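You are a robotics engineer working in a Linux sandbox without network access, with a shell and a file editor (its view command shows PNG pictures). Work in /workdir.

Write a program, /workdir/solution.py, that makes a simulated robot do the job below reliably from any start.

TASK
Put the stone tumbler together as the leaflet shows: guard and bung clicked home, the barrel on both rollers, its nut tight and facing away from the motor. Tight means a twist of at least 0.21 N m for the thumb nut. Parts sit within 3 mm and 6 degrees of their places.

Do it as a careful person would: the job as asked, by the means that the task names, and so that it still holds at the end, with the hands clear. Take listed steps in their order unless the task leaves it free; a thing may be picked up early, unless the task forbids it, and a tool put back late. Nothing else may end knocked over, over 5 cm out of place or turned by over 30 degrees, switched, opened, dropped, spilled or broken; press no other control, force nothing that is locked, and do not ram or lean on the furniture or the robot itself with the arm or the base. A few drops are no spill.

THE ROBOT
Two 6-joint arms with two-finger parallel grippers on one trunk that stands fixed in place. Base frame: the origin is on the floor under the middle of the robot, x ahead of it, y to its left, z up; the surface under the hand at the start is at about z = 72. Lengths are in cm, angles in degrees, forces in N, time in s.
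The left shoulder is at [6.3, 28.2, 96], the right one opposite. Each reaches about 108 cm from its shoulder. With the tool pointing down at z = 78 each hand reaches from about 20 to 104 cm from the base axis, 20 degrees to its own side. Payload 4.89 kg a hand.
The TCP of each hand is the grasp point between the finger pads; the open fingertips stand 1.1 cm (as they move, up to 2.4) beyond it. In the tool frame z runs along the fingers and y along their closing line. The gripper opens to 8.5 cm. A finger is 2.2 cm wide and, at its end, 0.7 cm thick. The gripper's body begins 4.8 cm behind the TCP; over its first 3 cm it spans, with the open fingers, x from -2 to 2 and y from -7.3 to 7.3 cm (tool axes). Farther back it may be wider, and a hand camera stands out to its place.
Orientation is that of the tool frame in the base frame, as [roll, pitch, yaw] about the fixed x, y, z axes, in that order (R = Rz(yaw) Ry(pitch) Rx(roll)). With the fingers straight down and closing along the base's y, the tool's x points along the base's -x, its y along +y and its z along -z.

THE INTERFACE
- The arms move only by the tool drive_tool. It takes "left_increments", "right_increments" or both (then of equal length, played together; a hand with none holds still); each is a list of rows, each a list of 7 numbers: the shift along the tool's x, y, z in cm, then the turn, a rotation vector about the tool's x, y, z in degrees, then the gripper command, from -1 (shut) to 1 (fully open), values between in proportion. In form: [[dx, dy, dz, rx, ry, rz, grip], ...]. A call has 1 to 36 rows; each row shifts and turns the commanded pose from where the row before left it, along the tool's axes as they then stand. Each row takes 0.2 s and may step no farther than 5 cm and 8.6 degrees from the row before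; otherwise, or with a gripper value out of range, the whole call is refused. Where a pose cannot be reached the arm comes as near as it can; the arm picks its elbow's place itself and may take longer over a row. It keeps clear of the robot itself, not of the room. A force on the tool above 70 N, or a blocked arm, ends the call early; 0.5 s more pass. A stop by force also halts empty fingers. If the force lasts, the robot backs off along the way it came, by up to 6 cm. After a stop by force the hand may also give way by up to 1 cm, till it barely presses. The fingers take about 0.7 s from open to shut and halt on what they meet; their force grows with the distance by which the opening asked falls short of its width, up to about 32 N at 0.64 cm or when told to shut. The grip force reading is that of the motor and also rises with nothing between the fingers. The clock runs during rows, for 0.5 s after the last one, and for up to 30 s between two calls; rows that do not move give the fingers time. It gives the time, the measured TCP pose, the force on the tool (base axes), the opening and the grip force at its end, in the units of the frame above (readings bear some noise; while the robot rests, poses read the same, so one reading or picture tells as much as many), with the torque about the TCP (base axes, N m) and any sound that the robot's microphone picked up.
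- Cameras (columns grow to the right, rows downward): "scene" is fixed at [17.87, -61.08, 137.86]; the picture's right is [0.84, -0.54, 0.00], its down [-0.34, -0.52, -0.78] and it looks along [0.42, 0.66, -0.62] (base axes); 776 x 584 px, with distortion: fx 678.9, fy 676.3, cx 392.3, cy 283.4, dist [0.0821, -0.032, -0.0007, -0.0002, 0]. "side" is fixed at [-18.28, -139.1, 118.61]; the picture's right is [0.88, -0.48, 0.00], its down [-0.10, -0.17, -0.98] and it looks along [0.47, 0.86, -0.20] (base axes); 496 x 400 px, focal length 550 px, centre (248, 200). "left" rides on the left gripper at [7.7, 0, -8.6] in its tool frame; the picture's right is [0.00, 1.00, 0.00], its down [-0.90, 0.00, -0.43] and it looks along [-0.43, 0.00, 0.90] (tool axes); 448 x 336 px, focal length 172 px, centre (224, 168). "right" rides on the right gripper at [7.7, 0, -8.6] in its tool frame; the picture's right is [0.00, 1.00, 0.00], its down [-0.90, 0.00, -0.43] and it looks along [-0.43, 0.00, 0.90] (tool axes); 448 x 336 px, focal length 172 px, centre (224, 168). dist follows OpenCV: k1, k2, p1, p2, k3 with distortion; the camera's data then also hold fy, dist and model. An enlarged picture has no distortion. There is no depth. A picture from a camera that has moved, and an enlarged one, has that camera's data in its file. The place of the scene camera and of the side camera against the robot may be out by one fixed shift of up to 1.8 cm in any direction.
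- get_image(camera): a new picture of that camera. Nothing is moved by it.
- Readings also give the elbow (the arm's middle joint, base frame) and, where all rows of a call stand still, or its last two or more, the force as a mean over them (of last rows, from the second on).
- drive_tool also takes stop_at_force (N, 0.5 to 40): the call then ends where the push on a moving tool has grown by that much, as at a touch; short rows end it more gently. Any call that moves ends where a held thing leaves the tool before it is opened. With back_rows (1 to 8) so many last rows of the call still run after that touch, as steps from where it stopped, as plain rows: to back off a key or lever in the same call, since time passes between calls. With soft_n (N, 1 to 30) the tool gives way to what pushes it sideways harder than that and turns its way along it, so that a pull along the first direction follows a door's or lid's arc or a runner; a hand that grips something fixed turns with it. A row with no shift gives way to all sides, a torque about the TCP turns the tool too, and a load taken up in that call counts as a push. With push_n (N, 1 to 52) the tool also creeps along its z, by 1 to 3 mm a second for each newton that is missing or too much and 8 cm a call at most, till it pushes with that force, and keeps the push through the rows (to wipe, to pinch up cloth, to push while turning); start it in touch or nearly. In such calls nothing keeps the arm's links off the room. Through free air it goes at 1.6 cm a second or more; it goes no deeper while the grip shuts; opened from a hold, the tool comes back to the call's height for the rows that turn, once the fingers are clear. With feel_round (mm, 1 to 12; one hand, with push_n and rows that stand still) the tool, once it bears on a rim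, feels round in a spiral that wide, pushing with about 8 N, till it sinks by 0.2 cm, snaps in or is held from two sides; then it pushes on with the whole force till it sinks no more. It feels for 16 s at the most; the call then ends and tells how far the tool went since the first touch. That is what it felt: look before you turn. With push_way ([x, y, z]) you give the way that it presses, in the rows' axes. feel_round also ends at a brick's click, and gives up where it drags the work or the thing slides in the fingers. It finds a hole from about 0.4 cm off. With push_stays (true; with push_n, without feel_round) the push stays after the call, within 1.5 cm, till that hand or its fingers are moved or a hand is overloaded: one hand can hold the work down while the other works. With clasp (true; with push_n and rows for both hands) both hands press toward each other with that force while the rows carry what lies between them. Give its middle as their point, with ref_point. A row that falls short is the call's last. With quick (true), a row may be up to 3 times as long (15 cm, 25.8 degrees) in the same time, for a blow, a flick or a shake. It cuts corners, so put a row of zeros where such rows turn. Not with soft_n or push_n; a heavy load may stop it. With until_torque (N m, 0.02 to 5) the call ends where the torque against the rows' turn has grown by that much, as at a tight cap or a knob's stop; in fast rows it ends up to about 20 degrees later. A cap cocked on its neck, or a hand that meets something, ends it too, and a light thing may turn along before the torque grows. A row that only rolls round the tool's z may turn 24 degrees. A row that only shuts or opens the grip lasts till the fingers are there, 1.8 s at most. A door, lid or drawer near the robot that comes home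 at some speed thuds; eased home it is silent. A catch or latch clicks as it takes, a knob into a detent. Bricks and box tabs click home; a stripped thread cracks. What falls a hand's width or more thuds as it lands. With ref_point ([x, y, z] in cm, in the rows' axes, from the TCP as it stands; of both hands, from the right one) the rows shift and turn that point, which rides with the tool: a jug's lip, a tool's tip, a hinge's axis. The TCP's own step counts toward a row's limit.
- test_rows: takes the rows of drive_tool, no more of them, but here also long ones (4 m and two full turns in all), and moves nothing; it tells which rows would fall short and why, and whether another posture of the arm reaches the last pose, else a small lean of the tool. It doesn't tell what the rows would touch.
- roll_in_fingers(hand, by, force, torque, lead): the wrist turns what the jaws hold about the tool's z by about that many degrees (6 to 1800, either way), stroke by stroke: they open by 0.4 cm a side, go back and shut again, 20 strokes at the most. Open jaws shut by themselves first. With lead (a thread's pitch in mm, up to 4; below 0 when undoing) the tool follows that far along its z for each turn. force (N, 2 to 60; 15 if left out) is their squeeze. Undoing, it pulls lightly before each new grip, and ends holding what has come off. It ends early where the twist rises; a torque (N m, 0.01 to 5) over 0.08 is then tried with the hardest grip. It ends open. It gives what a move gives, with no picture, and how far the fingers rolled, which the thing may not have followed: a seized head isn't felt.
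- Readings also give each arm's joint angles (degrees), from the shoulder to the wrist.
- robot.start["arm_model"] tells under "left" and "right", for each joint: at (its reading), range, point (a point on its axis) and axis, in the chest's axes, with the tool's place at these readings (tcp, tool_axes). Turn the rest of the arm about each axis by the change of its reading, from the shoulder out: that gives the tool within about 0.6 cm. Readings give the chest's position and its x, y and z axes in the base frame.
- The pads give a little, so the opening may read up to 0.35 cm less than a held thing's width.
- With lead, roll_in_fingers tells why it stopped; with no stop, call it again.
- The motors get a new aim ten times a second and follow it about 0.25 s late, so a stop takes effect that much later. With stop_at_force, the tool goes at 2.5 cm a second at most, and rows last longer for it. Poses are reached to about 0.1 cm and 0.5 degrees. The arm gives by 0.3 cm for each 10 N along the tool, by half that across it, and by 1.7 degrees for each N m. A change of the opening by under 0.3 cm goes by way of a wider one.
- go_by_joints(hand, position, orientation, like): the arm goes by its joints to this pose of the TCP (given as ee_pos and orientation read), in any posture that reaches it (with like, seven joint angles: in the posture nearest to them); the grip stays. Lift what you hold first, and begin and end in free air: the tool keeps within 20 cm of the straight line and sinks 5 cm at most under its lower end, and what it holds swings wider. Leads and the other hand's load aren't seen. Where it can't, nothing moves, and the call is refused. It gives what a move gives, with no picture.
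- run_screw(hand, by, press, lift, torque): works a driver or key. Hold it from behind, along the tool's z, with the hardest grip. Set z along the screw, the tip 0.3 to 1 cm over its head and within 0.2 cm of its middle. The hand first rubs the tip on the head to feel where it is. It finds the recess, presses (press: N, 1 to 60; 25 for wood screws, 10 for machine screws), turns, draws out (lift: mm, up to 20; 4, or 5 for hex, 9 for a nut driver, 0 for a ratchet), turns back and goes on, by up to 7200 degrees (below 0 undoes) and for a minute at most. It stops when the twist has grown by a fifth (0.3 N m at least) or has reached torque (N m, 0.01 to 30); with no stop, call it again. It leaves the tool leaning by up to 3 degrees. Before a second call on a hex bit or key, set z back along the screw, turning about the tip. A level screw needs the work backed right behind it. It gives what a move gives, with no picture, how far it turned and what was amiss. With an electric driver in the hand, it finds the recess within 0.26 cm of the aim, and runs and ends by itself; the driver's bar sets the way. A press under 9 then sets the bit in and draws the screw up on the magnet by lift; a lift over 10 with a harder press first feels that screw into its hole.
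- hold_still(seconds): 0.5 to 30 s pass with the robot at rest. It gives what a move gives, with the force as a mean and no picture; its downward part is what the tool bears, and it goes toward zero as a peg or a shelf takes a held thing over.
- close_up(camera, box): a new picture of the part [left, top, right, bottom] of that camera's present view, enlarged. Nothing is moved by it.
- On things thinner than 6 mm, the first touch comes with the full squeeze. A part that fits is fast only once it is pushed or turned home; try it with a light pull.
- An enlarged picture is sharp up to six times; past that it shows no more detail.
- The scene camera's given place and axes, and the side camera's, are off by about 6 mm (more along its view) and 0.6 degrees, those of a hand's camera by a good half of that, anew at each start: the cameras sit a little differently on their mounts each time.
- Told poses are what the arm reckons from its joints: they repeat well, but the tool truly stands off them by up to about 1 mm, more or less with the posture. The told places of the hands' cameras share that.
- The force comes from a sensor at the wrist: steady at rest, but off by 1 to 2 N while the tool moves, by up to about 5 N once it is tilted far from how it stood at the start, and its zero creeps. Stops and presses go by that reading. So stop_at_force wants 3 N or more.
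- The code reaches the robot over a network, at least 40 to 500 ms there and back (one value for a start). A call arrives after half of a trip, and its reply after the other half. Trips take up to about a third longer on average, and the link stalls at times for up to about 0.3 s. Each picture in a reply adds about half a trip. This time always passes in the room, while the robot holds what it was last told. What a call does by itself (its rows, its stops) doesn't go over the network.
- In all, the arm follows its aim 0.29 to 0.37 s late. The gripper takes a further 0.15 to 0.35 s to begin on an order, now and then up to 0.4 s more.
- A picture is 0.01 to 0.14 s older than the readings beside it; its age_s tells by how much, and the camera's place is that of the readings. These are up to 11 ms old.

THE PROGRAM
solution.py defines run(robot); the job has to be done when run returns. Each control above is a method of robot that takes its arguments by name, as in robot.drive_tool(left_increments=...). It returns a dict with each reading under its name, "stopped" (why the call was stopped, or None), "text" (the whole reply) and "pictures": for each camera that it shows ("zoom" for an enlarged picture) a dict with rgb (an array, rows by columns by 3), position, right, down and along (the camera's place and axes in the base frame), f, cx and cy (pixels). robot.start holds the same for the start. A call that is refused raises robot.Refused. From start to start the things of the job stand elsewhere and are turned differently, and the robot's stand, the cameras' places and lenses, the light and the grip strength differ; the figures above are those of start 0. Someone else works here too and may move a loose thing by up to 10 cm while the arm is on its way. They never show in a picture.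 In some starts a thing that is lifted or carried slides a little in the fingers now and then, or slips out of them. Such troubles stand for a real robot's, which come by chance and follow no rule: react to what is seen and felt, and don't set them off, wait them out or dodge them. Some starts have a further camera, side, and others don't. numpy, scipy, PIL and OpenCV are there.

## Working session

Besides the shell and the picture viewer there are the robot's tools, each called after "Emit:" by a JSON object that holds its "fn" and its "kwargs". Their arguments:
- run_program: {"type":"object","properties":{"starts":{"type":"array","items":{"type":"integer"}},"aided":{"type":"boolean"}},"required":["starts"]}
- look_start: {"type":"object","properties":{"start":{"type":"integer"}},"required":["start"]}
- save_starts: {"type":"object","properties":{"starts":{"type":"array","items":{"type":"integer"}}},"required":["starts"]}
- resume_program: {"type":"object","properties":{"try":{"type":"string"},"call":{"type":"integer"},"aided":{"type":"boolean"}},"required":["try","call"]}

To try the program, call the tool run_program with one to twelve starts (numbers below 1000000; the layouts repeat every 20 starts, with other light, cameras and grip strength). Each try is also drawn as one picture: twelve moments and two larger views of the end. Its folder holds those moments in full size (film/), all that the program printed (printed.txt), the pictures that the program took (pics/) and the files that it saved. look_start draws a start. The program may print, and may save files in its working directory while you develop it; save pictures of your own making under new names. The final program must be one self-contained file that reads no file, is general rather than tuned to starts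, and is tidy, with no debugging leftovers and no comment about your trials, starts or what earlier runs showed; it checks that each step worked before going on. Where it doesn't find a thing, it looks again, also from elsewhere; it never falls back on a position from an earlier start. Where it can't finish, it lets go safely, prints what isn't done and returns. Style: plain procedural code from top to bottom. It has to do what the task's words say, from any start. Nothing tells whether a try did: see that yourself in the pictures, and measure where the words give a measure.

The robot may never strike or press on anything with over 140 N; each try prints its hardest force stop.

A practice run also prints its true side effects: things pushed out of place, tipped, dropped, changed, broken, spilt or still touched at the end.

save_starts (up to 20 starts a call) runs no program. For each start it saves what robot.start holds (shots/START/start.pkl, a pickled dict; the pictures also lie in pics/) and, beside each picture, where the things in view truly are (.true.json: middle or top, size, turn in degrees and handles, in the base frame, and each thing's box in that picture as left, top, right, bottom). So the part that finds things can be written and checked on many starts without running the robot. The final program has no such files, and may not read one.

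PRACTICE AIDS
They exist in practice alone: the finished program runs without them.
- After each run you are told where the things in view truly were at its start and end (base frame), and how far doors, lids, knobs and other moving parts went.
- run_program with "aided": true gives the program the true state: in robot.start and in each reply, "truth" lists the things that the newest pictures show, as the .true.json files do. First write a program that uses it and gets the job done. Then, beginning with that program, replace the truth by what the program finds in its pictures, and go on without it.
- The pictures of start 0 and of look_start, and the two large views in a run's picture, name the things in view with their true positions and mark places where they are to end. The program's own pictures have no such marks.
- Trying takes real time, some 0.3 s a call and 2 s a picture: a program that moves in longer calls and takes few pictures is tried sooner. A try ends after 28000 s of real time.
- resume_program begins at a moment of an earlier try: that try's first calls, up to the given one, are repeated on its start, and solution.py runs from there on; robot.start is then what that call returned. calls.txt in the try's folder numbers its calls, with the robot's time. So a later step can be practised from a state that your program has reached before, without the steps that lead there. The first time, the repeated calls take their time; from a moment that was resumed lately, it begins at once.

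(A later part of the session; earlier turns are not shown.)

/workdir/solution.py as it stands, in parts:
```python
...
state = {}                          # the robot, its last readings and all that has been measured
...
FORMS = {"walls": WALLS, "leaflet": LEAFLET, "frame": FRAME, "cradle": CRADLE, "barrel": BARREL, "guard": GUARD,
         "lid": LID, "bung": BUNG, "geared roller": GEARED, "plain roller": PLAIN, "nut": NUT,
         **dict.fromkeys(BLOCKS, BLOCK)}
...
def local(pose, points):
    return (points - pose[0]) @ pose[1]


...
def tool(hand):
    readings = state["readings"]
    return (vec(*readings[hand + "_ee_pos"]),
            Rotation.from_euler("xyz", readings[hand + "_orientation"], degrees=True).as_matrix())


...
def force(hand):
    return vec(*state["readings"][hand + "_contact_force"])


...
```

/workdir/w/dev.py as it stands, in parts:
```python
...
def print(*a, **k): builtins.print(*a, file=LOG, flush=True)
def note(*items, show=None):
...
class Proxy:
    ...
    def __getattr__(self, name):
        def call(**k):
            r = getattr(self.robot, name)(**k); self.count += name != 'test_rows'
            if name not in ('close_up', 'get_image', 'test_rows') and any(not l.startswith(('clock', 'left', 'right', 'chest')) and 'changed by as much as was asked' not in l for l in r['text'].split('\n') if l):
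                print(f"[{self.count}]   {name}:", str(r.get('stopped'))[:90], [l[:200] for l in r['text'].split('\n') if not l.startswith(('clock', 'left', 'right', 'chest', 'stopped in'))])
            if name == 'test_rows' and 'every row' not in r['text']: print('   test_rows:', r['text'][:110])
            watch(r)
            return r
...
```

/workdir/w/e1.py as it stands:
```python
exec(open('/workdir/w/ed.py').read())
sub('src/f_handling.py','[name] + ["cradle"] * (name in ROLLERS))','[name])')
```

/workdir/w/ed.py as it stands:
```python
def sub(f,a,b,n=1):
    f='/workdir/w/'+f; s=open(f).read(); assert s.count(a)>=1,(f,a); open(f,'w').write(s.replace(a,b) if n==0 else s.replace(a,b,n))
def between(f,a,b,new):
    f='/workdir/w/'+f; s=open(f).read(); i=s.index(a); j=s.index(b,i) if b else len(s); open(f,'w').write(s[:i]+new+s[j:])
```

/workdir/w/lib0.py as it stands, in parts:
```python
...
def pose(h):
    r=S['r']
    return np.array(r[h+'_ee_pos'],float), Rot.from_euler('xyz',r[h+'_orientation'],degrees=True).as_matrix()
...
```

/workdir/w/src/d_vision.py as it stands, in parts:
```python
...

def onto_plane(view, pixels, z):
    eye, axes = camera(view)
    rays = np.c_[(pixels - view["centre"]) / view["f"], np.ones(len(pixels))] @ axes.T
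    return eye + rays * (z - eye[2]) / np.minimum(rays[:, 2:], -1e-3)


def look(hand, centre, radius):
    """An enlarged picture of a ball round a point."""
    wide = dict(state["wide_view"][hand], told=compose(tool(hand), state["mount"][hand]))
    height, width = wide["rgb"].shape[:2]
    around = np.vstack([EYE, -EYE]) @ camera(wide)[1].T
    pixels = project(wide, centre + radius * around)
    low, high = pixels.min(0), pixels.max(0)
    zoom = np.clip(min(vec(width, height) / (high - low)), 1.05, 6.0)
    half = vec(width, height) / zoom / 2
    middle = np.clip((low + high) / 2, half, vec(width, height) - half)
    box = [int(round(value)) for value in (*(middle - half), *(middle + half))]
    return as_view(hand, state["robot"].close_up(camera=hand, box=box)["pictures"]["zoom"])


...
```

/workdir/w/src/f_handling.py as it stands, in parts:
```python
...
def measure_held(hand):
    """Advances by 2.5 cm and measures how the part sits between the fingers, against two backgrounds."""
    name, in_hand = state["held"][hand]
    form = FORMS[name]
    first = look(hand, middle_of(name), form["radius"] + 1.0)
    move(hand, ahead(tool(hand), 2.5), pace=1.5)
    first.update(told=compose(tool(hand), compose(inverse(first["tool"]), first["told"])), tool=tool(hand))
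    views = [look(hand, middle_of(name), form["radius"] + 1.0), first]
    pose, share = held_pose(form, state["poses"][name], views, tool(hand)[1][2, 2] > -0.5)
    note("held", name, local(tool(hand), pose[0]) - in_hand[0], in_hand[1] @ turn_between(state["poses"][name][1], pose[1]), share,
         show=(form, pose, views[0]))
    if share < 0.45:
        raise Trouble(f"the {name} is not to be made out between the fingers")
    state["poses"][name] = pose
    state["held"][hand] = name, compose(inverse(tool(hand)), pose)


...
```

```bash
cd /workdir; cat w/src/h_level.py w/src/z_run.py
```

```text
# ---------------------------------------------------------------- the parts that go on from the side

LEVEL = np.array([[0.0, 1, 0], [0, 0, 1], [1, 0, 0]])       # fingers toward the motor, camera up
THREAD_PITCH = 0.125
STROKE = 120
TIGHT = 0.21                                                # N m


def wrist_bend(frame):
    """How far the right wrist is from straight when the level hand is at the barrel's mouth."""
    pose = compose(frame, (vec(0, -8, BARREL_Z), LEVEL))
    return wrapped(heading(pose[1][:, 2]) - 90 - arm_at("right", pose)["bearing"])


def swung_frame(angle):
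    pivot = vec(0, -9, 0)
    return compose(frame_for("left"), (pivot - turn(z=angle) @ pivot, turn(z=angle)))


def swing_frame():
    """A straight wrist cannot work level, so the frame is turned a little by its motor till the wrist is bent."""
    most = 22 - heading(state["poses"]["frame"][1][:, 0])
    if wrist_bend(state["poses"]["frame"]) > 4 or most < 4:
        return
    angle = next((angle for angle in np.arange(0, most) if wrist_bend(swung_frame(angle)) > 8.5), most)
    for name in loose_parts():
        if distance_to(FRAME["solids"], local(swung_frame(angle), placed(state["poses"][name], FORMS[name]["skin"]))).min() < 1:
            put_aside(name)
    grip = compose(frame_for("left"), (vec(3.4, 11, 7.0 + fingertip(6.0)), DOWN))
    set_opening("left", 8.0)
    travel("left", shifted(grip, 5 * UP))
    if feel_to("left", grip, 5.0, 0.4) > 0.4:
        raise Trouble("the fingers do not go round the motor")
    set_opening("left", 0)
    in_hand = compose(inverse(tool("left")), frame_for("left"))
    feel_to("left", compose(swung_frame(angle), inverse(in_hand)), 30.0, 0.3)
    note("swung", angle, opening("left"), force("left"), vec(*state["readings"]["left_moment"]))
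    position, rotation = compose(tool("left"), in_hand)
    move_frame((vec(*position[:2], state["table"]["left"]), turn(z=heading(rotation[:, 0]))))
    let_go("left", 8.0)
    if not locate_frame(1.5, 6):
        raise Trouble("the frame is not to be made out")
    note("bend", wrist_bend(state["poses"]["frame"]))


def turning_place():
    """Where the right hand turns between down and level: high up and well before the barrel."""
    return placed(state["poses"]["frame"], vec(-3, -24, 23))


def level_tool(point, roll=0.0):
    """The level tool pose that has the held part's underside at a point."""
    name, (position, axes) = state["held"]["right"]
    if angle_between(axes[:, 2], -UP) > 4:
        raise Trouble(f"the {name} has swung in the fingers")
    rotation = state["poses"]["frame"][1] @ LEVEL @ turn(z=roll)
    return point - rotation @ position, rotation


def go_level(pose):
    """Turns the right hand level and lowers it to a pose, where the left arm need not mind it."""
    travel("right", (turning_place(), DOWN))
    state["level"] = True
    move("right", (turning_place(), pose[1]), pace=3.0)
    move("right", (vec(*pose[0][:2], turning_place()[2]), pose[1]), pose, pace=2.5, exact=True)
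    state["parked"].add("right")


def leave_level():
    position, rotation = tool("right")
    move("right", (vec(*position[:2], turning_place()[2]), rotation), (turning_place(), rotation))
    move("right", (turning_place(), DOWN))
    state["parked"].discard("right")
    state["level"] = False


def sight_level(name, expected):
    """Measures a part on the rollers with the right camera. Tells how far along the barrel it is from where expected."""
    form, others = FORMS[name], screens(name)
    view = look("right", placed(expected, form["middle"]), form["radius"] + 0.5)
    pose, _ = search(form, [expected], grid(0.1, *0.3 * expected[1].T[:2], expected[1][:, 2]), view, 0.1, others)
    pose, share = fit(form, pose, [view], [0.3, 0.3, 0.3, 0, 0, 0], others=others)
    note("sight", name, local(expected, pose[0]), share, show=(form, pose, view))
    if share < 0.55:
        raise Trouble(f"the {name} is not where it should be")
    state["poses"][name] = pose
    return local(expected, pose[0])[2]


def barrel_from_above(lift=0.0):
    """How far the barrel lies from its place, toward the motor, as the left camera sees it."""
    middle = placed(place_of("barrel"), BARREL["middle"])
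    travel("left", viewpoint("left", middle, 28, state["poses"]["frame"][1] @ DOWN, 25))
    view, others = look("left", middle, 10.5), screens("barrel")
    sight_frame(view)
    place = shifted(place_of("barrel"), lift * UP)
    pose, _ = search(BARREL, [place], grid(0.1, 0.3 * place[1][:, 0], 1.2 * place[1][:, 2]), view, 0.1, others)
    pose, share = fit(BARREL, pose, [view], [0.3, 0.3, 0.2, 1, 0, 1], others=others)
    note("barrel from above", local(place, pose[0]), share, show=(BARREL, pose, view))
    if share < 0.5:
        raise Trouble("the barrel is not to be made out from above")
    return -local(place, placed(pose, BARREL["middle"]))[2] + BARREL["middle"][2]


def fit_barrel(name):
    """Lays the barrel on the rollers, and takes it up again for as long as it lies off its place."""
    swing_frame()
    fetch(name, ["right"])
    place = place_of(name, "right")
    go_level(ahead(shifted(level_tool(place[0]), 3.0 * UP), -2.5))
    measure_held("right")
    move("right", shifted(level_tool(place[0]), 0.8 * UP), exact=True)
    off = barrel_from_above(0.8)
    del state["held"]["right"]
    for _ in range(4):
        move("right", ahead(tool("right"), -off - 0.03), exact=True)
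        feel_to("right", shifted(tool("right"), -1.3 * UP), 3.5, 0.08)
        note("lowered", tool("right")[0] - place[0])
        set_opening("right", 2.6)
        off = barrel_from_above()
        if abs(off) < 0.18:
            back_off("right", 9)
            sight_level(name, place)
            finish_level()
            return
        set_opening("right", 0)
        move("right", shifted(tool("right"), 0.5 * UP), pace=0.3)
    raise Trouble("the barrel does not lie in its place")


def hold_barrel():
    """Pinches the barrel just above its widest with the left fingertips; pressing it down would wedge the rollers apart."""
    pose = compose(frame_for("left"), (vec(0, BARREL_Y - 4.4, BARREL_Z + 1.2 + fingertip(8.5)), turn(z=-90) @ DOWN))
    set_opening("left", 8.5)
    travel("left", shifted(pose, 1.2 * UP), exact=True)
    state["steadying"] = True
    free = force("left")
    feel_to("left", shifted(pose, -0.9 * UP), 3.0, 0.06)
    note("touch", tool("left")[0] - pose[0], force("left") - free, opening("left"))
    set_opening("left", 7.9)
    note("holding", tool("left")[0] - pose[0], force("left") - free, opening("left"), state["readings"]["left_finger_force"])


def release_barrel():
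    state["steadying"] = False
    let_go("left", 8.5, 5)


def on_barrel(name):
    """Where a part ends: the bung goes by the barrel, and the others by the bung's stud."""
    under = "barrel" if name == "bung" else "bung"
    return ahead(state["poses"][under], PLACES[under][0][1] - PLACES[name][0][1])


def line_up_level(name):
    """Fetches a part, has the barrel held and brings the part before it. Gives the tool pose that has it home."""
    fetch(name, ["right"])
    go_level(ahead(shifted(level_tool(on_barrel(name)[0]), 0.3 * UP), -11))
    hold_barrel()
    measure_held("right")
    if name == "bung":
        sight_level("barrel", state["poses"]["barrel"])
    home = level_tool(on_barrel(name)[0])
    move("right", ahead(shifted(home, 0.3 * UP), -4.8), exact=True)
    return home


def finish_level():
    if state["steadying"]:
        release_barrel()
    park("left")
    leave_level()


def press_on(name, home, press):
    """Presses a part on, and grips it anew for as long as the picture shows it short of its place."""
    for _ in range(3):
        if not press(home):
            break
        grip, held = tool("right"), state["held"]["right"]
        let_go("right", opening("right") + 2.2, 5)
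        out = sight_level(name, on_barrel(name))
        if out < 0.45:
            finish_level()
            return out
        move("right", grip, exact=True)
        set_opening("right", 0)
        state["held"]["right"], home = held, ahead(grip, out)
    raise Trouble(f"the {name} does not go all the way on")


def fit_bung(name):
    home = line_up_level(name)
    move("right", ahead(shifted(home, 0.3 * UP), -1.6), ahead(home, -1.4), exact=True)
    press_on(name, home, lambda home: click_home("right", home))


def fit_lid(name):
    """The lid's rim barely clears the end blocks, so it passes over them a little high."""
    home = line_up_level(name)
    feel_to("right", ahead(shifted(home, 0.3 * UP), -1.65), 3.5, 0.2)
    note("passed", local(home, tool("right")[0]))
    feel_to("right", ahead(home, -short_of("right", home)), 3.5, 0.05)
    note("centred", local(home, tool("right")[0]))
    shift = press_on(name, home, lambda home: feel_home("right", home, 8, 0.08, spiral=2))
    state["poses"]["bung"] = ahead(state["poses"]["bung"], shift)


def start_nut():
    """Sets the nut on the stud and turns it, about its own axis, till the thread has taken it."""
    for _ in range(3):
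        home, axis = level_tool(on_barrel("nut")[0], -STROKE / 2), state["held"]["right"][1][0]
        move("right", ahead(home, -4), ahead(home, -1.5), exact=True)
        feel_to("right", home, 3.5, 0.06)
        note("entered", local(home, tool("right")[0]), axis)
        drive("right", [np.r_[axis - turn(z=5) @ axis, 0, 0, 5]] * (STROKE // 5), push_n=4)
        note("turned", local(home, tool("right")[0]), force("right"), vec(*state["readings"]["right_joint angles"]).round())
        if holds_fast("right"):
            return
        back_off("right", 4)
        move("right", ahead(level_tool(on_barrel("nut")[0]), -9))
        measure_held("right")
    raise Trouble("the nut does not take on the thread")


def rolled():
    return turn_between(state["poses"]["frame"][1] @ LEVEL, tool("right")[1])[2]


def roll(angle, pace, **options):
    count = max(1, int(np.ceil(abs(angle) / pace)))
    return drive("right", still(1) + [vec(0, 0, 0, 0, 0, angle / count)] * count + still(3), **options)


def screw_down():
    """Turns the nut on stroke by stroke till it is tight. Between strokes the hand gives way to the nut's side push."""
    shift = state["held"].pop("right")[1][0] - vec(0, 0, 0.45 + fingertip(2.9))
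    seated, twists = False, []
    for _ in range(30):
        loaded = force("right")
        set_opening("right", 4.4)
        push, unloaded = (loaded - force("right")) @ tool("right")[1], twist("right")
        shift += np.r_[np.clip(0.015 * push[:2], -0.08, 0.08), THREAD_PITCH * (rolled() + STROKE / 2) / 360]
        note("stroke", push, shift, unloaded, rolled(), vec(*state["readings"]["right_joint angles"]).round()[4:], force("left"), opening("left"))
        drive("right", [np.r_[shift, 0, 0, 0]])
        shift = np.zeros(3)
        roll(-STROKE / 2 - rolled(), 24)
        set_grip("right", 0)
        seated = seated or "torque" in str(roll(STROKE, 15, until_torque=0.1))
        if seated:
            set_opening("left", 0)
        while seated and rolled() < STROKE / 2:
            roll(3, 3)
            twists.append(unloaded - twist("right"))
            note("  twist", twists[-1], rolled(), opening("right"), force("left"))
            if twists[-1] > TIGHT + 0.08 or sum(each > TIGHT + 0.02 for each in twists) >= 6:
                return
    raise Trouble("the nut does not come tight")


def centre_barrel():
    """Moves the barrel by its nut back to its place, should the work have shifted it. The arm gives by about 0.1 cm."""
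    for _ in range(5):
        off = barrel_from_above()
        if abs(off) < 0.09:
            break
        set_opening("right", 0)
        drive("right", [vec(0, 0, -(off + np.copysign(0.08, off)) / 6, 0, 0, 0)] * 6 + still(2))
        set_opening("right", 4.4)
    if abs(off) > 0.25:
        raise Trouble("the barrel does not stay in its place")


def fit_nut(name):
    line_up_level(name)
    start_nut()
    screw_down()
    set_opening("right", 4.4)
    roll(-rolled(), 15)
    release_barrel()
    centre_barrel()
    back_off("right", 5)
    if sight_level(name, place_of(name, "right")) > 0.45:
        raise Trouble("the nut is not all the way on")
    finish_level()


# ---------------------------------------------------------------- the job

def begin(robot):
    start = robot.start
    chest = vec(*start["chest position"])
    state.update(robot=robot, readings=start, grip={hand: 1.0 for hand in HANDS}, shoulder_z=chest[2],
                 base={hand: (chest + start["arm_model"][hand]["point"][0])[:2] for hand in HANDS},
                 mount_error={hand: (np.zeros(3), EYE) for hand in HANDS},
                 table=dict.fromkeys(HANDS, TABLE_Z), table_tint={},
                 poses={}, held={}, fitted=[], missed=[], parked=set(), clicks=0, steadying=False, level=False)
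    state["wide_view"] = {hand: as_view(hand, start["pictures"][hand]) for hand in HANDS}
    state["mount"] = {hand: compose(inverse(tool(hand)), state["wide_view"][hand]["told"]) for hand in HANDS}


def clear_hands():
    """Takes both hands out of the work, and stands what they hold on the table."""
    for hand in HANDS[::-1]:
        if hand not in state["held"] and opening(hand) < 7:
            set_opening(hand, opening(hand) + 1.5)
        if hand == "left" and state["steadying"]:
            release_barrel()
        elif tool(hand)[0][2] < TABLE_Z + 20:
            back_off(hand, 5)
    park("left")
    if state["level"]:
        leave_level()
    park("right")
    for hand in list(state["held"]):
        set_down(hand)


def attempt(name, step):
    """Does a step. After a mishap it looks for the frame and the part again, and begins anew."""
    for count in range(5):
        try:
            if count:
                clear_hands()
                if not locate_frame(1.0, 3) and not find_frame(overview()):
                    raise Trouble("the frame is not to be seen")
                look_for(name)
            step(name)
            state["fitted"].append(name)
            return
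        except (Trouble, state["robot"].Refused) as trouble:
            print(f"While fitting the {name}: {trouble}.")
    raise Trouble(f"the {name} could not be fitted")


def withdraw():
    """Leaves both hands empty and clear of the work, as far as they can be moved."""
    for action in (clear_hands, clear_hands, lambda: park("left"), lambda: park("right")):
        try:
            action()
        except (Trouble, state["robot"].Refused) as trouble:
            print(f"While withdrawing: {trouble}.")


STEPS = {**dict.fromkeys(BLOCKS, fit_block), **dict.fromkeys(ROLLERS, fit_roller),
         "guard": fit_guard, "barrel": fit_barrel, "bung": fit_bung, "lid": fit_lid, "nut": fit_nut}


def run(robot):
    begin(robot)
    try:
        survey()
        for name, step in STEPS.items():
            attempt(name, step)
        print("The tumbler is put together.")
    except (Trouble, robot.Refused) as trouble:
        print(f"Stopped: {trouble}. Not fitted: {', '.join(name for name in STEPS if name not in state['fitted'])}.")
    withdraw()
```

```bash
cd /workdir; sed -i "s/self.count += name != 'test_rows'/self.count += 1/" w/dev.py
cat > w/final.py <<'P'
"""builds the final solution.py: all of src without the note(...) statements"""
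import ast, glob, sys
src = ''.join(open(f).read() for f in sorted(glob.glob('/workdir/w/src/*.py')))
lines = src.split('\n'); drop = set()
for node in ast.walk(ast.parse(src)):
    if isinstance(node, ast.Expr) and isinstance(node.value, ast.Call) and getattr(node.value.func, 'id', '') == 'note':
        drop |= set(range(node.lineno - 1, node.end_lineno))
out = '\n'.join(l for i, l in enumerate(lines) if i not in drop)
tree = ast.parse(out)
# report unused names
used = [n.id for n in ast.walk(tree) if isinstance(n, ast.Name) and isinstance(n.ctx, ast.Load)]
for node in tree.body:
    names = [node.name] if isinstance(node, (ast.FunctionDef, ast.ClassDef)) else [n.id for n in ast.walk(node) if isinstance(n, ast.Name) and isinstance(n.ctx, ast.Store)] if isinstance(node, ast.Assign) else [(a.asname or a.name) for a in node.names] if isinstance(node, (ast.Import, ast.ImportFrom)) else []
    for n in names:
        if n not in used and n not in ('run', '_'): print('unused global', n)
    if isinstance(node, ast.FunctionDef):
        st = {n.id for n in ast.walk(node) if isinstance(n, ast.Name) and isinstance(n.ctx, ast.Store)} | {a.arg for a in node.args.args}
        ld = {n.id for n in ast.walk(node) if isinstance(n, ast.Name) and isinstance(n.ctx, ast.Load)}
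        if st - ld - {'_'}: print('unused in', node.name, st - ld - {'_'})
print(len(out.split('\n')), 'lines; longest', max(map(len, out.split('\n'))))
open(sys.argv[1] if len(sys.argv) > 1 else '/workdir/solution.py', 'w').write(out)
P
python w/final.py /tmp/final_check.py
cat w/src/*.py w/dev.py > solution.py; python -m py_compile solution.py; cat w/cfg.json; nproc; free -g
```

```text
unused global onto_plane
unused in measure_held {'in_hand'}
unused in hold_barrel {'free'}
1635 lines; longest 134
{"script": "/workdir/w/right.py", "parts": ["block 1", "block 2", "guard", "nut", "barrel", "geared roller", "bung"]}2
               total        used        free      shared  buff/cache   available
Mem:               3           0           3           0           0           3
Swap:              0           0           0
```

```bash
cd /workdir; cat > /tmp/e.py <<'P'
exec(open('/workdir/w/ed.py').read())
between('src/d_vision.py','def onto_plane','def look(','')
sub('src/f_handling.py','''    name, in_hand = state["held"][hand]
    form = FORMS[name]
    first = look''','''    name = state["held"][hand][0]
    form = FORMS[name]
    first = look''')
sub('src/f_handling.py','''local(tool(hand), pose[0]) - in_hand[0], in_hand[1] @ turn_between''','''local(tool(hand), pose[0]) - state["held"][hand][1][0], state["held"][hand][1][1] @ turn_between''')
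sub('src/h_level.py','''    free = force("left")
''','')
sub('src/h_level.py','force("left") - free','force("left")',0)
P
cat w/ed.py; python /tmp/e.py; python w/final.py /tmp/final_check.py; grep -n "def look(" -B6 w/src/d_vision.py; cat w/src/*.py w/dev.py > solution.py; python -m py_compile solution.py
```

```text
def sub(f,a,b,n=1):
    f='/workdir/w/'+f; s=open(f).read(); assert s.count(a)>=1,(f,a); open(f,'w').write(s.replace(a,b) if n==0 else s.replace(a,b,n))
def between(f,a,b,new):
    f='/workdir/w/'+f; s=open(f).read(); i=s.index(a); j=s.index(b,i) if b else len(s); open(f,'w').write(s[:i]+new+s[j:])
1628 lines; longest 134
17-
18-def project(view, points):
19-    seen = local(camera(view), points)
20-    return view["centre"] + view["f"] * seen[..., :2] / np.maximum(seen[..., 2:], 0.1)
21-
22-
23:def look(hand, centre, radius):
```

Emit:
{"fn": "run_program", "kwargs": {"starts": [66,67,68,69], "aided": true}}

```text
start 66: the program ran to its end; ended at 1532 s after 883 calls; force stops 0; side effects: pressed on wallx+ with the arm or base; picture: runs/030_start66/film.png
truly, at the start (base frame, cm): bearing block middle [41.9, -1.0, 73.4], turned -80.0 degrees; bearing block middle [43.8, -7.9, 73.4], turned 145.0 degrees; bearing block middle [66.5, 3.3, 73.4], turned 114.0 degrees; bearing block middle [35.8, 6.3, 73.4], turned -18.0 degrees; geared roller middle [57.4, 42.8, 74.5], turned -92.0 degrees; plain roller middle [58.3, 36.3, 74.5], turned -92.0 degrees; tumbler barrel middle [54.6, -11.0, 77.0], turned 153.0 degrees; barrel lid middle [48.7, -25.5, 73.2], turned -143.0 degrees; gear guard middle [43.7, 24.8, 75.3], turned -48.0 degrees; rubber bung middle [30.5, -6.5, 73.7], turned 169.0 degrees; thumb nut middle [65.1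, -13.5, 72.8], turned -61.0 degrees; roller cradle middle [58.4, 39.6, 73.2], turned -92.0 degrees; leaflet middle [79.6, 10.3, 85.3], turned -91.0 degrees; tumbler frame middle [56.5, 11.3, 76.7], turned -90.0 degrees
truly, at the end (base frame, cm): bearing block middle [30.2, 2.2, 73.3], turned 58.0 degrees; bearing block middle [43.8, -7.9, 73.4], turned 145.0 degrees; bearing block middle [19.6, 17.9, 73.2], turned 110.0 degrees; bearing block middle [35.8, 6.3, 73.4], turned -18.0 degrees; geared roller middle [34.3, 40.0, 73.4], turned -91.0 degrees; plain roller middle [58.3, 36.4, 74.5], turned -92.0 degrees; tumbler barrel middle [29.9, -26.1, 77.0], turned -114.0 degrees; barrel lid middle [48.7, -25.5, 73.2], turned -143.0 degrees; gear guard middle [27.5, 18.0, 75.3], turned 0.0 degrees; rubber bung middle [30.1, -8.0, 73.7], turned -27.0 degrees; thumb nut middle [64.0, -22.0, 72.8], turned 154.0 degrees; marble sample middle [39.0, -55.0, 72.8], turned -86.0 degrees; marble sample middle [46.5, -55.0, 72.8], turned -95.0 degrees; sample mailer left inner wall middle [29.5, -63.3, 72.1], turned to 0.0 degrees (shut 90.0, open 0.0); sample mailer left wall top middle [29.5, -66.5, 72.1], turned to 0.0 degrees (shut 90.0, open 0.0); marble sample middle [54.0, -55.0, 72.8], turned -87.0 degrees
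truly, parts that move: sample mailer left inner wall turns from 90 (shut) to 0 (open) degrees: 0 at the start, 0 to 0 on the way, 0 at the end; sample mailer left wall top turns from 90 (shut) to 0 (open) degrees: 0 at the start, 0 to 0 on the way, 0 at the end
NOT DONE 883 calls 1014 s

start 67: the program ran to its end; ended at 1791 s after 1209 calls; force stops 2, the hardest at 71 N; side effects: tb guard on the floor; picture: runs/030_start67/film.png
truly, at the start (base frame, cm): bearing block middle [66.7, -17.5, 73.4], turned -174.0 degrees; bearing block middle [39.9, 16.8, 73.4], turned -8.0 degrees; bearing block middle [58.4, -19.9, 73.4], turned 148.0 degrees; bearing block middle [35.5, 11.1, 73.4], turned -172.0 degrees; geared roller middle [55.3, 29.9, 74.5], turned -72.0 degrees; plain roller middle [58.3, 24.2, 74.5], turned -72.0 degrees; tumbler barrel middle [73.6, -31.3, 77.0], turned 75.0 degrees; barrel lid middle [49.6, -37.4, 73.2], turned 23.0 degrees; gear guard middle [46.7, -0.3, 75.3], turned 118.0 degrees; rubber bung middle [44.9, -11.4, 73.7], turned 126.0 degrees; thumb nut middle [56.7, -28.0, 72.8], turned -65.0 degrees; tumbler frame middle [61.5, 1.3, 76.7], turned -90.0 degrees; roller cradle middle [57.3, 27.3, 73.2], turned -72.0 degrees; marble sample middle [59.0, -65.0, 72.8], turned -87.0 degrees; leaflet middle [81.5, -0.1, 85.3], turned -89.0 degrees; marble sample middle [51.5, -65.0, 72.8], turned -95.0 degrees
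truly, at the end (base frame, cm): bearing block middle [40.0, -26.0, 73.4], turned 0.0 degrees; bearing block middle [39.9, 16.8, 73.4], turned -8.0 degrees; bearing block middle [32.0, -18.1, 73.4], turned -180.0 degrees; bearing block middle [35.5, 11.1, 73.4], turned -172.0 degrees; geared roller middle [30.5, -4.1, 73.4], turned -73.0 degrees; plain roller middle [58.3, 24.2, 74.5], turned -72.0 degrees; tumbler barrel middle [34.1, 37.9, 77.0], turned -126.0 degrees; barrel lid middle [49.6, -37.4, 73.2], turned 23.0 degrees; gear guard middle [55.2, 4.2, 1.4], turned -13.0 degrees; rubber bung middle [28.0, 22.0, 73.7], turned 21.0 degrees; thumb nut middle [58.0, -26.0, 72.8], turned 64.0 degrees; marble sample middle [44.0, -65.0, 72.8], turned -86.0 degrees; marble sample middle [51.5, -65.0, 72.8], turned -95.0 degrees; sample mailer left inner wall middle [34.5, -73.3, 72.1], turned to 0.0 degrees (shut 90.0, open 0.0); roller cradle middle [57.3, 27.3, 73.2], turned -72.0 degrees; sample mailer left wall top middle [34.5, -76.5, 72.1], turned to 0.0 degrees (shut 90.0, open 0.0)
truly, parts that move: sample mailer left inner wall turns from 90 (shut) to 0 (open) degrees: 0 at the start, 0 to 0 on the way, 0 at the end; sample mailer left wall top turns from 90 (shut) to 0 (open) degrees: 0 at the start, 0 to 0 on the way, 0 at the end
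NOT DONE 1209 calls 1274 s

start 68: the program ran to its end; ended at 1501 s after 828 calls; force stops 0; side effects: none; picture: runs/030_start68/film.png
truly, at the start (base frame, cm): bearing block middle [60.0, -9.2, 73.4], turned -50.0 degrees; bearing block middle [67.6, 20.6, 73.4], turned 132.0 degrees; bearing block middle [83.2, 2.4, 73.4], turned 93.0 degrees; bearing block middle [58.1, 6.1, 73.4], turned -141.0 degrees; geared roller middle [66.5, 34.2, 74.5], turned -100.0 degrees; plain roller middle [66.5, 27.7, 74.5], turned -100.0 degrees; tumbler barrel middle [76.3, -23.1, 77.0], turned 110.0 degrees; barrel lid middle [68.2, -38.3, 73.2], turned -142.0 degrees; gear guard middle [56.5, 0.7, 75.3], turned -88.0 degrees; rubber bung middle [53.2, -21.0, 73.7], turned -81.0 degrees; thumb nut middle [85.0, -13.6, 72.8], turned 79.0 degrees; roller cradle middle [67.0, 31.0, 73.2], turned -100.0 degrees; tumbler frame middle [71.5, 1.3, 76.7], turned -90.0 degrees; leaflet middle [97.9, -1.0, 85.3], turned -90.0 degrees
truly, at the end (base frame, cm): bearing block middle [41.9, -10.9, 73.4], turned -147.0 degrees; bearing block middle [67.6, 20.6, 73.4], turned 132.0 degrees; bearing block middle [50.0, 22.0, 73.4], turned 180.0 degrees; bearing block middle [58.1, 6.1, 73.4], turned -141.0 degrees; geared roller middle [41.6, 36.1, 73.4], turned 89.0 degrees; plain roller middle [66.5, 27.8, 74.5], turned -100.0 degrees; tumbler barrel middle [41.9, -36.2, 77.0], turned 160.0 degrees; barrel lid middle [68.2, -38.3, 73.2], turned -142.0 degrees; gear guard middle [43.5, 3.9, 75.3], turned 0.0 degrees; rubber bung middle [55.9, -21.9, 73.7], turned 153.0 degrees; thumb nut middle [54.0, -6.0, 72.8], turned 32.0 degrees; marble sample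 middle [54.0, -65.0, 72.8], turned -86.0 degrees; sample mailer left inner wall middle [44.5, -73.3, 72.1], turned to 0.0 degrees (shut 90.0, open 0.0); sample mailer left wall top middle [44.5, -76.5, 72.1], turned to 0.0 degrees (shut 90.0, open 0.0)
truly, parts that move: sample mailer left inner wall turns from 90 (shut) to 0 (open) degrees: 0 at the start, 0 to 0 on the way, 0 at the end; sample mailer left wall top turns from 90 (shut) to 0 (open) degrees: 0 at the start, 0 to 0 on the way, 0 at the end
NOT DONE 828 calls 1015 s

start 69: the program ran to its end; ended at 517 s after 251 calls; force stops 0; side effects: none; picture: runs/030_start69/film.png
truly, at the start (base frame, cm): bearing block middle [64.8, 44.5, 73.4], turned 126.0 degrees; bearing block middle [45.0, 12.0, 73.4], turned 38.0 degrees; bearing block middle [46.6, 28.3, 73.4], turned -138.0 degrees; bearing block middle [29.1, -1.5, 73.4], turned -118.0 degrees; geared roller middle [67.1, 37.9, 74.5], turned -98.0 degrees; plain roller middle [67.3, 31.4, 74.5], turned -98.0 degrees; tumbler barrel middle [78.4, -28.9, 77.0], turned -173.0 degrees; barrel lid middle [47.0, -23.4, 73.2], turned 166.0 degrees; gear guard middle [44.7, 23.1, 75.3], turned -77.0 degrees; rubber bung middle [52.8, -10.7, 73.7], turned -29.0 degrees; thumb nut middle [67.3, -9.3, 72.8], turned 85.0 degrees; tumbler frame middle [61.5, 11.3, 76.7], turned -90.0 degrees; roller cradle middle [67.7, 34.6, 73.2], turned -98.0 degrees; leaflet middle [85.6, 2.9, 85.3], turned -89.0 degrees
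truly, at the end (base frame, cm): bearing block middle [36.0, 40.0, 73.4], turned -180.0 degrees; bearing block middle [45.0, 12.0, 73.4], turned 38.0 degrees; bearing block middle [46.6, 28.3, 73.4], turned -138.0 degrees; bearing block middle [25.5, -4.8, 73.4], turned -153.0 degrees; geared roller middle [67.1, 37.9, 74.5], turned -98.0 degrees; plain roller middle [67.3, 31.4, 74.5], turned -98.0 degrees; tumbler barrel middle [78.4, -28.9, 77.0], turned -173.0 degrees; barrel lid middle [47.0, -23.4, 73.2], turned 166.0 degrees; gear guard middle [44.7, 23.1, 75.3], turned -77.0 degrees; rubber bung middle [52.8, -10.7, 73.7], turned -29.0 degrees; thumb nut middle [67.3, -9.3, 72.8], turned 85.0 degrees; marble sample middle [44.0, -55.0, 72.8], turned -86.0 degrees; sample mailer left inner wall middle [34.5, -63.3, 72.1], turned to 0.0 degrees (shut 90.0, open 0.0); sample mailer left wall top middle [34.5, -66.5, 72.1], turned to 0.0 degrees (shut 90.0, open 0.0); marble sample middle [51.5, -55.0, 72.8], turned -95.0 degrees; sample mailer left outer wall middle [34.5, -69.7, 72.1], turned to -0.0 degrees (shut 90.0, open 0.0)
truly, parts that move: sample mailer left inner wall turns from 90 (shut) to 0 (open) degrees: 0 at the start, 0 to 0 on the way, 0 at the end; sample mailer left wall top turns from 90 (shut) to 0 (open) degrees: 0 at the start, 0 to 0 on the way, 0 at the end; sample mailer left outer wall turns from 90 (shut) to 0 (open) degrees: -0 at the start, -0 to -0 on the way, -0 at the end
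NOT DONE 250 calls 376 s
```

```bash
cd /workdir; for s in 66 67 68 69; do echo "=== $s"; grep -E "TOPPLED|RESULT|Trace|Error|by joints" runs/030_start$s/log.txt | cut -c1-200; done
```

```text
=== 66
TOPPLED block 1 {'y': 64.64743393420785} [([20.1, 18.0, 73.2], 90)]
RESULT block 1 trouble the left arm was stopped: stopped in row 8 (left hand): the arm was blocked (forearm on something outside); the commanded pose is now the measured one
RESULT block 1 trouble the left arm was stopped: stopped in row 4 (left hand): the arm was blocked; the commanded pose is now the measured one
RESULT block 1 trouble the left arm was stopped: stopped in row 4 (left hand): the arm was blocked (forearm on something outside); the commanded pose is now the measured one
TOPPLED block 2 {'x': 52.8956479495524} [([30.2, 2.2, 73.3], 180)]
[180] by joints left [20.98  7.71 84.66] [61.1, 39.5, 0.0, 159.7, 247.8, 114.3, 109.8]
RESULT block 2 trouble the left arm was stopped: stopped in row 8 (left hand): the arm was blocked (forearm on something outside); the commanded pose is now the measured one
RESULT block 2 trouble the left arm was stopped: stopped in row 4 (left hand): the arm was blocked (forearm on something outside); the commanded pose is now the measured one
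RESULT block 2 trouble the left arm was stopped: stopped in row 4 (left hand): the arm was blocked (forearm on something outside); the commanded pose is now the measured one
TOPPLED guard {'y': 52.88597223535388} [([25.0, 17.3, 73.4], 90)]
RESULT guard held again [([28.1, 18.0, 78.3], 0)] tool tilt 0 92 120
TOPPLED nut {'y': 51.50054171748111} [([69.6, -26.5, 72.8], 180)]
RESULT nut held again [([63.8, -22.0, 75.8], 180)] tool tilt 1 239 311
TOPPLED barrel {'y': 62.11774772727884} [([30.4, -30.2, 77.0], 0)]
RESULT barrel held again [([30.3, -30.3, 80.0], 0)] tool tilt 0 57 49
TOPPLED geared roller {'y': 10.238206926464956} [([32.2, 39.8, 73.4], 92)]
RESULT geared roller held again [([34.4, 39.9, 76.4], 93)] tool tilt 3 109 89
TOPPLED bung {'y': 56.1652798411038} [([35.2, -8.8, 73.7], 0)]
RESULT bung held again [([35.3, -8.9, 76.8], 0)] tool tilt 0 61 46
=== 67
TOPPLED block 1 {'x': 56.401321871871936} [([56.8, -31.5, 72.8], 90)]
RESULT block 1 held again [([40.1, -25.9, 76.3], 0)] tool tilt 0 97 131
TOPPLED block 2 {'y': 64.70698219284907} [([39.6, -21.9, 72.8], 90)]
[252] by joints left [ 34.7  -19.49  86.18] [47.8, 82.7, 0.0, 1.2, 20.5, 73.9, 7.8]
RESULT block 2 held again [([31.9, -18.1, 76.4], 0)] tool tilt 0 98 134
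TOPPLED guard {'x': 57.761487566119115} [([19.6, -5.1, 75.3], 174)]
RESULT guard trouble the left arm was stopped: stopped in row 4 (left hand): the arm was blocked; the commanded pose is now the measured one
RESULT guard trouble the left arm was stopped: stopped in row 4 (left hand): the arm was blocked; the commanded pose is now the measured one
RESULT guard trouble the left arm was stopped: stopped in row 5 (left hand): the arm was blocked (forearm on something outside); the commanded pose is now the measured one
TOPPLED nut {'y': 56.57601234316704} [([56.1, -28.6, 72.8], 0)]
RESULT nut held again [([56.1, -28.6, 75.8], 0)] tool tilt 0 57 89
TOPPLED barrel {'y': 50.908869365560115} [([31.9, 41.2, 77.0], 0)]
RESULT barrel trouble the right arm was stopped: stopped in row 6 (left hand): the force on the tool passed its limit at 71 N (the readings are from after the stop) (hand on the other arm); the comman
RESULT barrel trouble the right arm was stopped: stopped in row 8 (right hand): the force on the tool passed its limit at 70 N (the readings are from after the stop) (hand on the other arm); the comma
RESULT barrel trouble the barrel could not be picked up
TOPPLED geared roller {'y': 9.561738611279987} [([28.2, -1.4, 73.1], 90)]
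RESULT geared roller held again [([28.2, -1.3, 76.0], 90)] tool tilt 0 74 70
TOPPLED bung {'y': 56.11690846506624} [([28.0, 25.8, 73.7], 0)]
RESULT bung held again [([28.0, 25.7, 76.7], 0)] tool tilt 1 58 45
=== 68
TOPPLED block 1 {'x': 52.45785661176706} [([51.6, 22.5, 72.8], 90)]
RESULT block 1 held again [([50.1, 21.8, 76.4], 0)] tool tilt 0 97 133
TOPPLED block 2 {'y': 59.11246614395521} [([40.7, -11.2, 72.8], 90)]
[271] by joints left [42.53 -9.98 84.6 ] [61.6, 42.2, 0.0, 98.0, 137.8, 149.3, -87.5]
RESULT block 2 held again [([42.0, -10.2, 76.4], 0)] tool tilt 0 119 173
TOPPLED guard {'y': 53.75274233279254} [([43.7, -6.1, 73.4], 90)]
RESULT guard held again [([43.4, 4.0, 78.3], 0)] tool tilt 0 91 131
TOPPLED nut {'y': 59.8627865443967} [([50.4, -6.2, 72.8], 0)]
RESULT nut held again [([50.5, -6.4, 75.8], 0)] tool tilt 0 60 51
TOPPLED barrel {'y': 59.51220353145572} [([39.4, -38.7, 77.0], 0)]
RESULT barrel held again [([39.5, -38.9, 80.0], 0)] tool tilt 0 54 48
TOPPLED geared roller {'y': 10.582628367913333} [([43.8, 36.3, 73.4], 92)]
RESULT geared roller held again [([43.8, 36.2, 76.4], 92)] tool tilt 2 61 50
TOPPLED bung {'y': 61.87096421348055} [([57.2, -20.0, 73.7], 0)]
RESULT bung held again [([56.7, -22.1, 76.7], 0)] tool tilt 1 93 75
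=== 69
TOPPLED block 1 {'y': 57.60881450567253} [([38.1, 40.8, 72.8], 90)]
RESULT block 1 held again [([36.2, 40.0, 76.3], 0)] tool tilt 0 92 131
TOPPLED block 2 {'y': 61.97101085721238} [([25.5, -4.8, 73.4], 0)]
[244] by joints left [26.21 -4.16 96.75] [74.6, 20.4, 0.0, 106.2, 101.1, 148.4, -61.0]
[247] by joints left [26.2  -4.16 96.75] [74.6, 20.4, 0.0, 106.1, 101.0, 148.4, -60.9]
```

```bash
cd /workdir; grep -n -m1 "TOPPLED block 1" runs/030_start66/log.txt; awk '/TOPPLED block 1/,/TOPPLED guard/' runs/030_start66/log.txt | cut -c1-220 | head -70; echo ======; tail -22 runs/030_start69/log.txt | cut -c1-250; cat runs/030_start69/printed.txt
```

```text
38:TOPPLED block 1 {'y': 64.64743393420785} [([20.1, 18.0, 73.2], 90)]
TOPPLED block 1 {'y': 64.64743393420785} [([20.1, 18.0, 73.2], 90)]
[145]   drive_tool: stopped in row 8 (left hand): the arm was blocked (forearm on something outside); the comm ['the left forearm leant on something, up to 60 N', 'hardest press of base, trunk or arm so far: 32 N', 'stop
RESULT block 1 trouble the left arm was stopped: stopped in row 8 (left hand): the arm was blocked (forearm on something outside); the commanded pose is now the measured one
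[146]   drive_tool: stopped in row 1 (left hand): the arm was blocked (forearm on something outside); the comm ['the left forearm leant on something, up to 18 N', 'hardest press of base, trunk or arm so far: 32 N', 'stop
[147]   drive_tool: None ['hardest press of base, trunk or arm so far: 32 N', 'stops so far: 2']
[148]   drive_tool: stopped in row 4 (left hand): the arm was blocked; the commanded pose is now the measured  ['the left forearm leant on something, up to 87 N', 'hardest press of base, trunk or arm so far: 83 N', 'stop
RESULT block 1 trouble the left arm was stopped: stopped in row 4 (left hand): the arm was blocked; the commanded pose is now the measured one
[149]   drive_tool: None ['the left forearm leant on something, up to 74 N', 'hardest press of base, trunk or arm so far: 83 N', 'stops so far: 3']
[150]   drive_tool: None ['the left forearm leant on something, up to 6 N', 'hardest press of base, trunk or arm so far: 83 N', 'stops so far: 3']
[151]   drive_tool: stopped in row 4 (left hand): the arm was blocked (forearm on something outside); the comm ['the left forearm leant on something, up to 102 N', 'hardest press of base, trunk or arm so far: 102 N', 'st
RESULT block 1 trouble the left arm was stopped: stopped in row 4 (left hand): the arm was blocked (forearm on something outside); the commanded pose is now the measured one
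[152]   drive_tool: stopped in row 6 (left hand): the arm was blocked; the commanded pose is now the measured  ['the left forearm leant on something, up to 92 N', 'hardest press of base, trunk or arm so far: 102 N', 'sto
While withdrawing: the left arm was stopped: stopped in row 6 (left hand): the arm was blocked; the commanded pose is now the measured one.
[153]   drive_tool: None ['hardest press of base, trunk or arm so far: 102 N', 'stops so far: 5']
[155]   drive_tool: None ['hardest press of base, trunk or arm so far: 102 N', 'stops so far: 5']
[156]   drive_tool: None ['hardest press of base, trunk or arm so far: 102 N', 'stops so far: 5']
[157]   drive_tool: None ['hardest press of base, trunk or arm so far: 102 N', 'stops so far: 5']
[158] match block 2 [41.94 -0.93 72.06] 10.60 0.36 0.95
[159]   drive_tool: None ['hardest press of base, trunk or arm so far: 102 N', 'stops so far: 5']
[160] match block 2 [41.95 -0.92 72.06] 10.65 0.39 0.92
[161]   drive_tool: None ['hardest press of base, trunk or arm so far: 102 N', 'stops so far: 5']
[162]   drive_tool: None ['hardest press of base, trunk or arm so far: 102 N', 'stops so far: 5']
[163]   drive_tool: None ['hardest press of base, trunk or arm so far: 102 N', 'stops so far: 5']
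[164]   drive_tool: None ['hardest press of base, trunk or arm so far: 102 N', 'stops so far: 5']
[165]   drive_tool: None ['hardest press of base, trunk or arm so far: 102 N', 'stops so far: 5']
[166]   drive_tool: None ['hardest press of base, trunk or arm so far: 102 N', 'stops so far: 5']
[167]   drive_tool: None ['hardest press of base, trunk or arm so far: 102 N', 'stops so far: 5']
[168]   drive_tool: None ['hardest press of base, trunk or arm so far: 102 N', 'stops so far: 5']
[169]   drive_tool: None ['hardest press of base, trunk or arm so far: 102 N', 'stops so far: 5']
[169] gripped block 2 2.39 2.40 35.20 0.00
[170]   drive_tool: None ['hardest press of base, trunk or arm so far: 102 N', 'stops so far: 5']
[172]   drive_tool: None ['hardest press of base, trunk or arm so far: 102 N', 'stops so far: 5']
[173]   drive_tool: None ['hardest press of base, trunk or arm so far: 102 N', 'stops so far: 5']
[173]      TRUTH block 2  off [ 4.66 -2.9  -7.4 ] at [30.2, 2.2, 73.3] yaw 58.0 tilt 180 (believed 53)
[174]   drive_tool: None ['hardest press of base, trunk or arm so far: 102 N', 'stops so far: 5']
[175]   drive_tool: None ['hardest press of base, trunk or arm so far: 102 N', 'stops so far: 5']
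TOPPLED block 2 {'x': 52.8956479495524} [([30.2, 2.2, 73.3], 180)]
[177]   drive_tool: None ['hardest press of base, trunk or arm so far: 102 N', 'stops so far: 5']
[178]   drive_tool: None ['hardest press of base, trunk or arm so far: 102 N', 'stops so far: 5']
[179]   drive_tool: None ['hardest press of base, trunk or arm so far: 102 N', 'stops so far: 5']
[180]   drive_tool: None ['hardest press of base, trunk or arm so far: 102 N', 'stops so far: 5']
[180] by joints left [20.98  7.71 84.66] [61.1, 39.5, 0.0, 159.7, 247.8, 114.3, 109.8]
[181]   go_by_joints: None ['hardest press of base, trunk or arm so far: 102 N', 'stops so far: 5']
[183]   drive_tool: None ['hardest press of base, trunk or arm so far: 102 N', 'stops so far: 5']
[186]   drive_tool: None ['hardest press of base, trunk or arm so far: 102 N', 'stops so far: 5']
[190]   drive_tool: stopped in row 8 (left hand): the arm was blocked (forearm on something outside); the comm ['the left forearm leant on something, up to 53 N', 'hardest press of base, trunk or arm so far: 102 N', 'sto
RESULT block 2 trouble the left arm was stopped: stopped in row 8 (left hand): the arm was blocked (forearm on something outside); the commanded pose is now the measured one
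[191]   drive_tool: None ['hardest press of base, trunk or arm so far: 102 N', 'stops so far: 6']
[192]   drive_tool: None ['hardest press of base, trunk or arm so far: 102 N', 'stops so far: 6']
[193]   drive_tool: stopped in row 4 (left hand): the arm was blocked (forearm on something outside); the comm ['the left forearm leant on something, up to 96 N', 'hardest press of base, trunk or arm so far: 102 N', 'sto
RESULT block 2 trouble the left arm was stopped: stopped in row 4 (left hand): the arm was blocked (forearm on something outside); the commanded pose is now the measured one
[194]   drive_tool: None ['the left forearm leant on something, up to 12 N', 'hardest press of base, trunk or arm so far: 102 N', 'stops so far: 7']
[195]   drive_tool: None ['hardest press of base, trunk or arm so far: 102 N', 'stops so far: 7']
[196]   drive_tool: stopped in row 4 (left hand): the arm was blocked (forearm on something outside); the comm ['the left forearm leant on something, up to 94 N', 'hardest press of base, trunk or arm so far: 102 N', 'sto
RESULT block 2 trouble the left arm was stopped: stopped in row 4 (left hand): the arm was blocked (forearm on something outside); the commanded pose is now the measured one
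[197]   drive_tool: stopped in row 2 (left hand): the arm was blocked; the commanded pose is now the measured  ['the left forearm leant on something, up to 28 N', 'hardest press of base, trunk or arm so far: 102 N', 'sto
While withdrawing: the left arm was stopped: stopped in row 2 (left hand): the arm was blocked; the commanded pose is now the measured one.
[198]   drive_tool: stopped in row 3 (left hand): the arm was blocked (forearm on something outside); the comm ['the left forearm leant on something, up to 60 N', 'hardest press of base, trunk or arm so far: 102 N', 'sto
While withdrawing: the left arm was stopped: stopped in row 3 (left hand): the arm was blocked (forearm on something outside); the commanded pose is now the measured one.
[199]   drive_tool: None ['hardest press of base, trunk or arm so far: 102 N', 'stops so far: 10']
[201]   drive_tool: None ['hardest press of base, trunk or arm so far: 102 N', 'stops so far: 10']
[202]   drive_tool: None ['hardest press of base, trunk or arm so far: 102 N', 'stops so far: 10']
[203]   drive_tool: None ['hardest press of base, trunk or arm so far: 102 N', 'stops so far: 10']
[204] match guard [43.69 24.84 72.06] 42.07 0.59 0.88
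[205]   drive_tool: None ['hardest press of base, trunk or arm so far: 102 N', 'stops so far: 10']
[206] match guard [43.73 24.84 72.06] 42.57 0.60 0.83
[207]   drive_tool: None ['hardest press of base, trunk or arm so far: 102 N', 'stops so far: 10']
[208]   drive_tool: None ['hardest press of base, trunk or arm so far: 102 N', 'stops so far: 10']
[209]   drive_tool: None ['hardest press of base, trunk or arm so far: 102 N', 'stops so far: 10']
[210]   drive_tool: None ['hardest press of base, trunk or arm so far: 102 N', 'stops so far: 10']
======
[149] match block 1 [37.7  42.09 72.89] -152.00 0.39 0.87
[159] gripped block 1 2.39 2.40 35.10 17.75
[163] set down block 1 [-0.02 -0.04 -0.16] 65.15 0
[164]      TRUTH block 1  off [0.15 0.04 0.03] at [36.1, 40.0, 73.4] yaw -179.0 tilt 0 (believed 10)
[176] anyhow block 1 [36.15 40.   73.41] 0.00 [0.92 0.94 0.94 0.32 0.43 0.28 0.37 0.38 0.29 0.7  0.7  0.21]
[176]   second
[178]      TRUTH block 1  off [-0.05  0.   -0.01] at [36.1, 40.0, 73.4] yaw -179.0 tilt 0 (believed 0)
[181] match block 1 [36.14 39.99 72.11] 90.86 0.38 0.98
[183] match block 1 [36.15 40.   72.11] 90.99 0.37 0.95
[193] gripped block 1 2.39 2.40 35.10 0.00
RESULT block 1 held again [([36.2, 40.0, 76.3], 0)] tool tilt 0 92 131
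[198] set down block 1 [0.05 0.   0.01] 0.10 0
[211] anyhow block 1 [36.04 40.01 73.41] 0.00 [0.86 0.88 0.88 0.28 0.25 0.32 0.39 0.4  0.38 0.66 0.66 0.22]
[211]   second
[221] match block 2 [29.14 -1.56 72.1 ] 151.56 0.34 0.93
[223] match block 2 [29.15 -1.51 72.1 ] 151.60 0.36 0.98
[233] gripped block 2 2.39 2.40 34.90 0.00
[237]      TRUTH block 2  off [-6.2  -3.74 -7.65] at [25.5, -4.8, 73.4] yaw -153.0 tilt 0 (believed 62)
TOPPLED block 2 {'y': 61.97101085721238} [([25.5, -4.8, 73.4], 0)]
[244] by joints left [26.21 -4.16 96.75] [74.6, 20.4, 0.0, 106.2, 101.1, 148.4, -61.0]
Stopped: it found no way there; nothing moved. Not fitted: block 1, block 2, block 3, block 4, geared roller, plain roller, guard, barrel, bung, lid, nut.
[247] by joints left [26.2  -4.16 96.75] [74.6, 20.4, 0.0, 106.1, 101.0, 148.4, -60.9]
NOT DONE 250 calls 376 s
```

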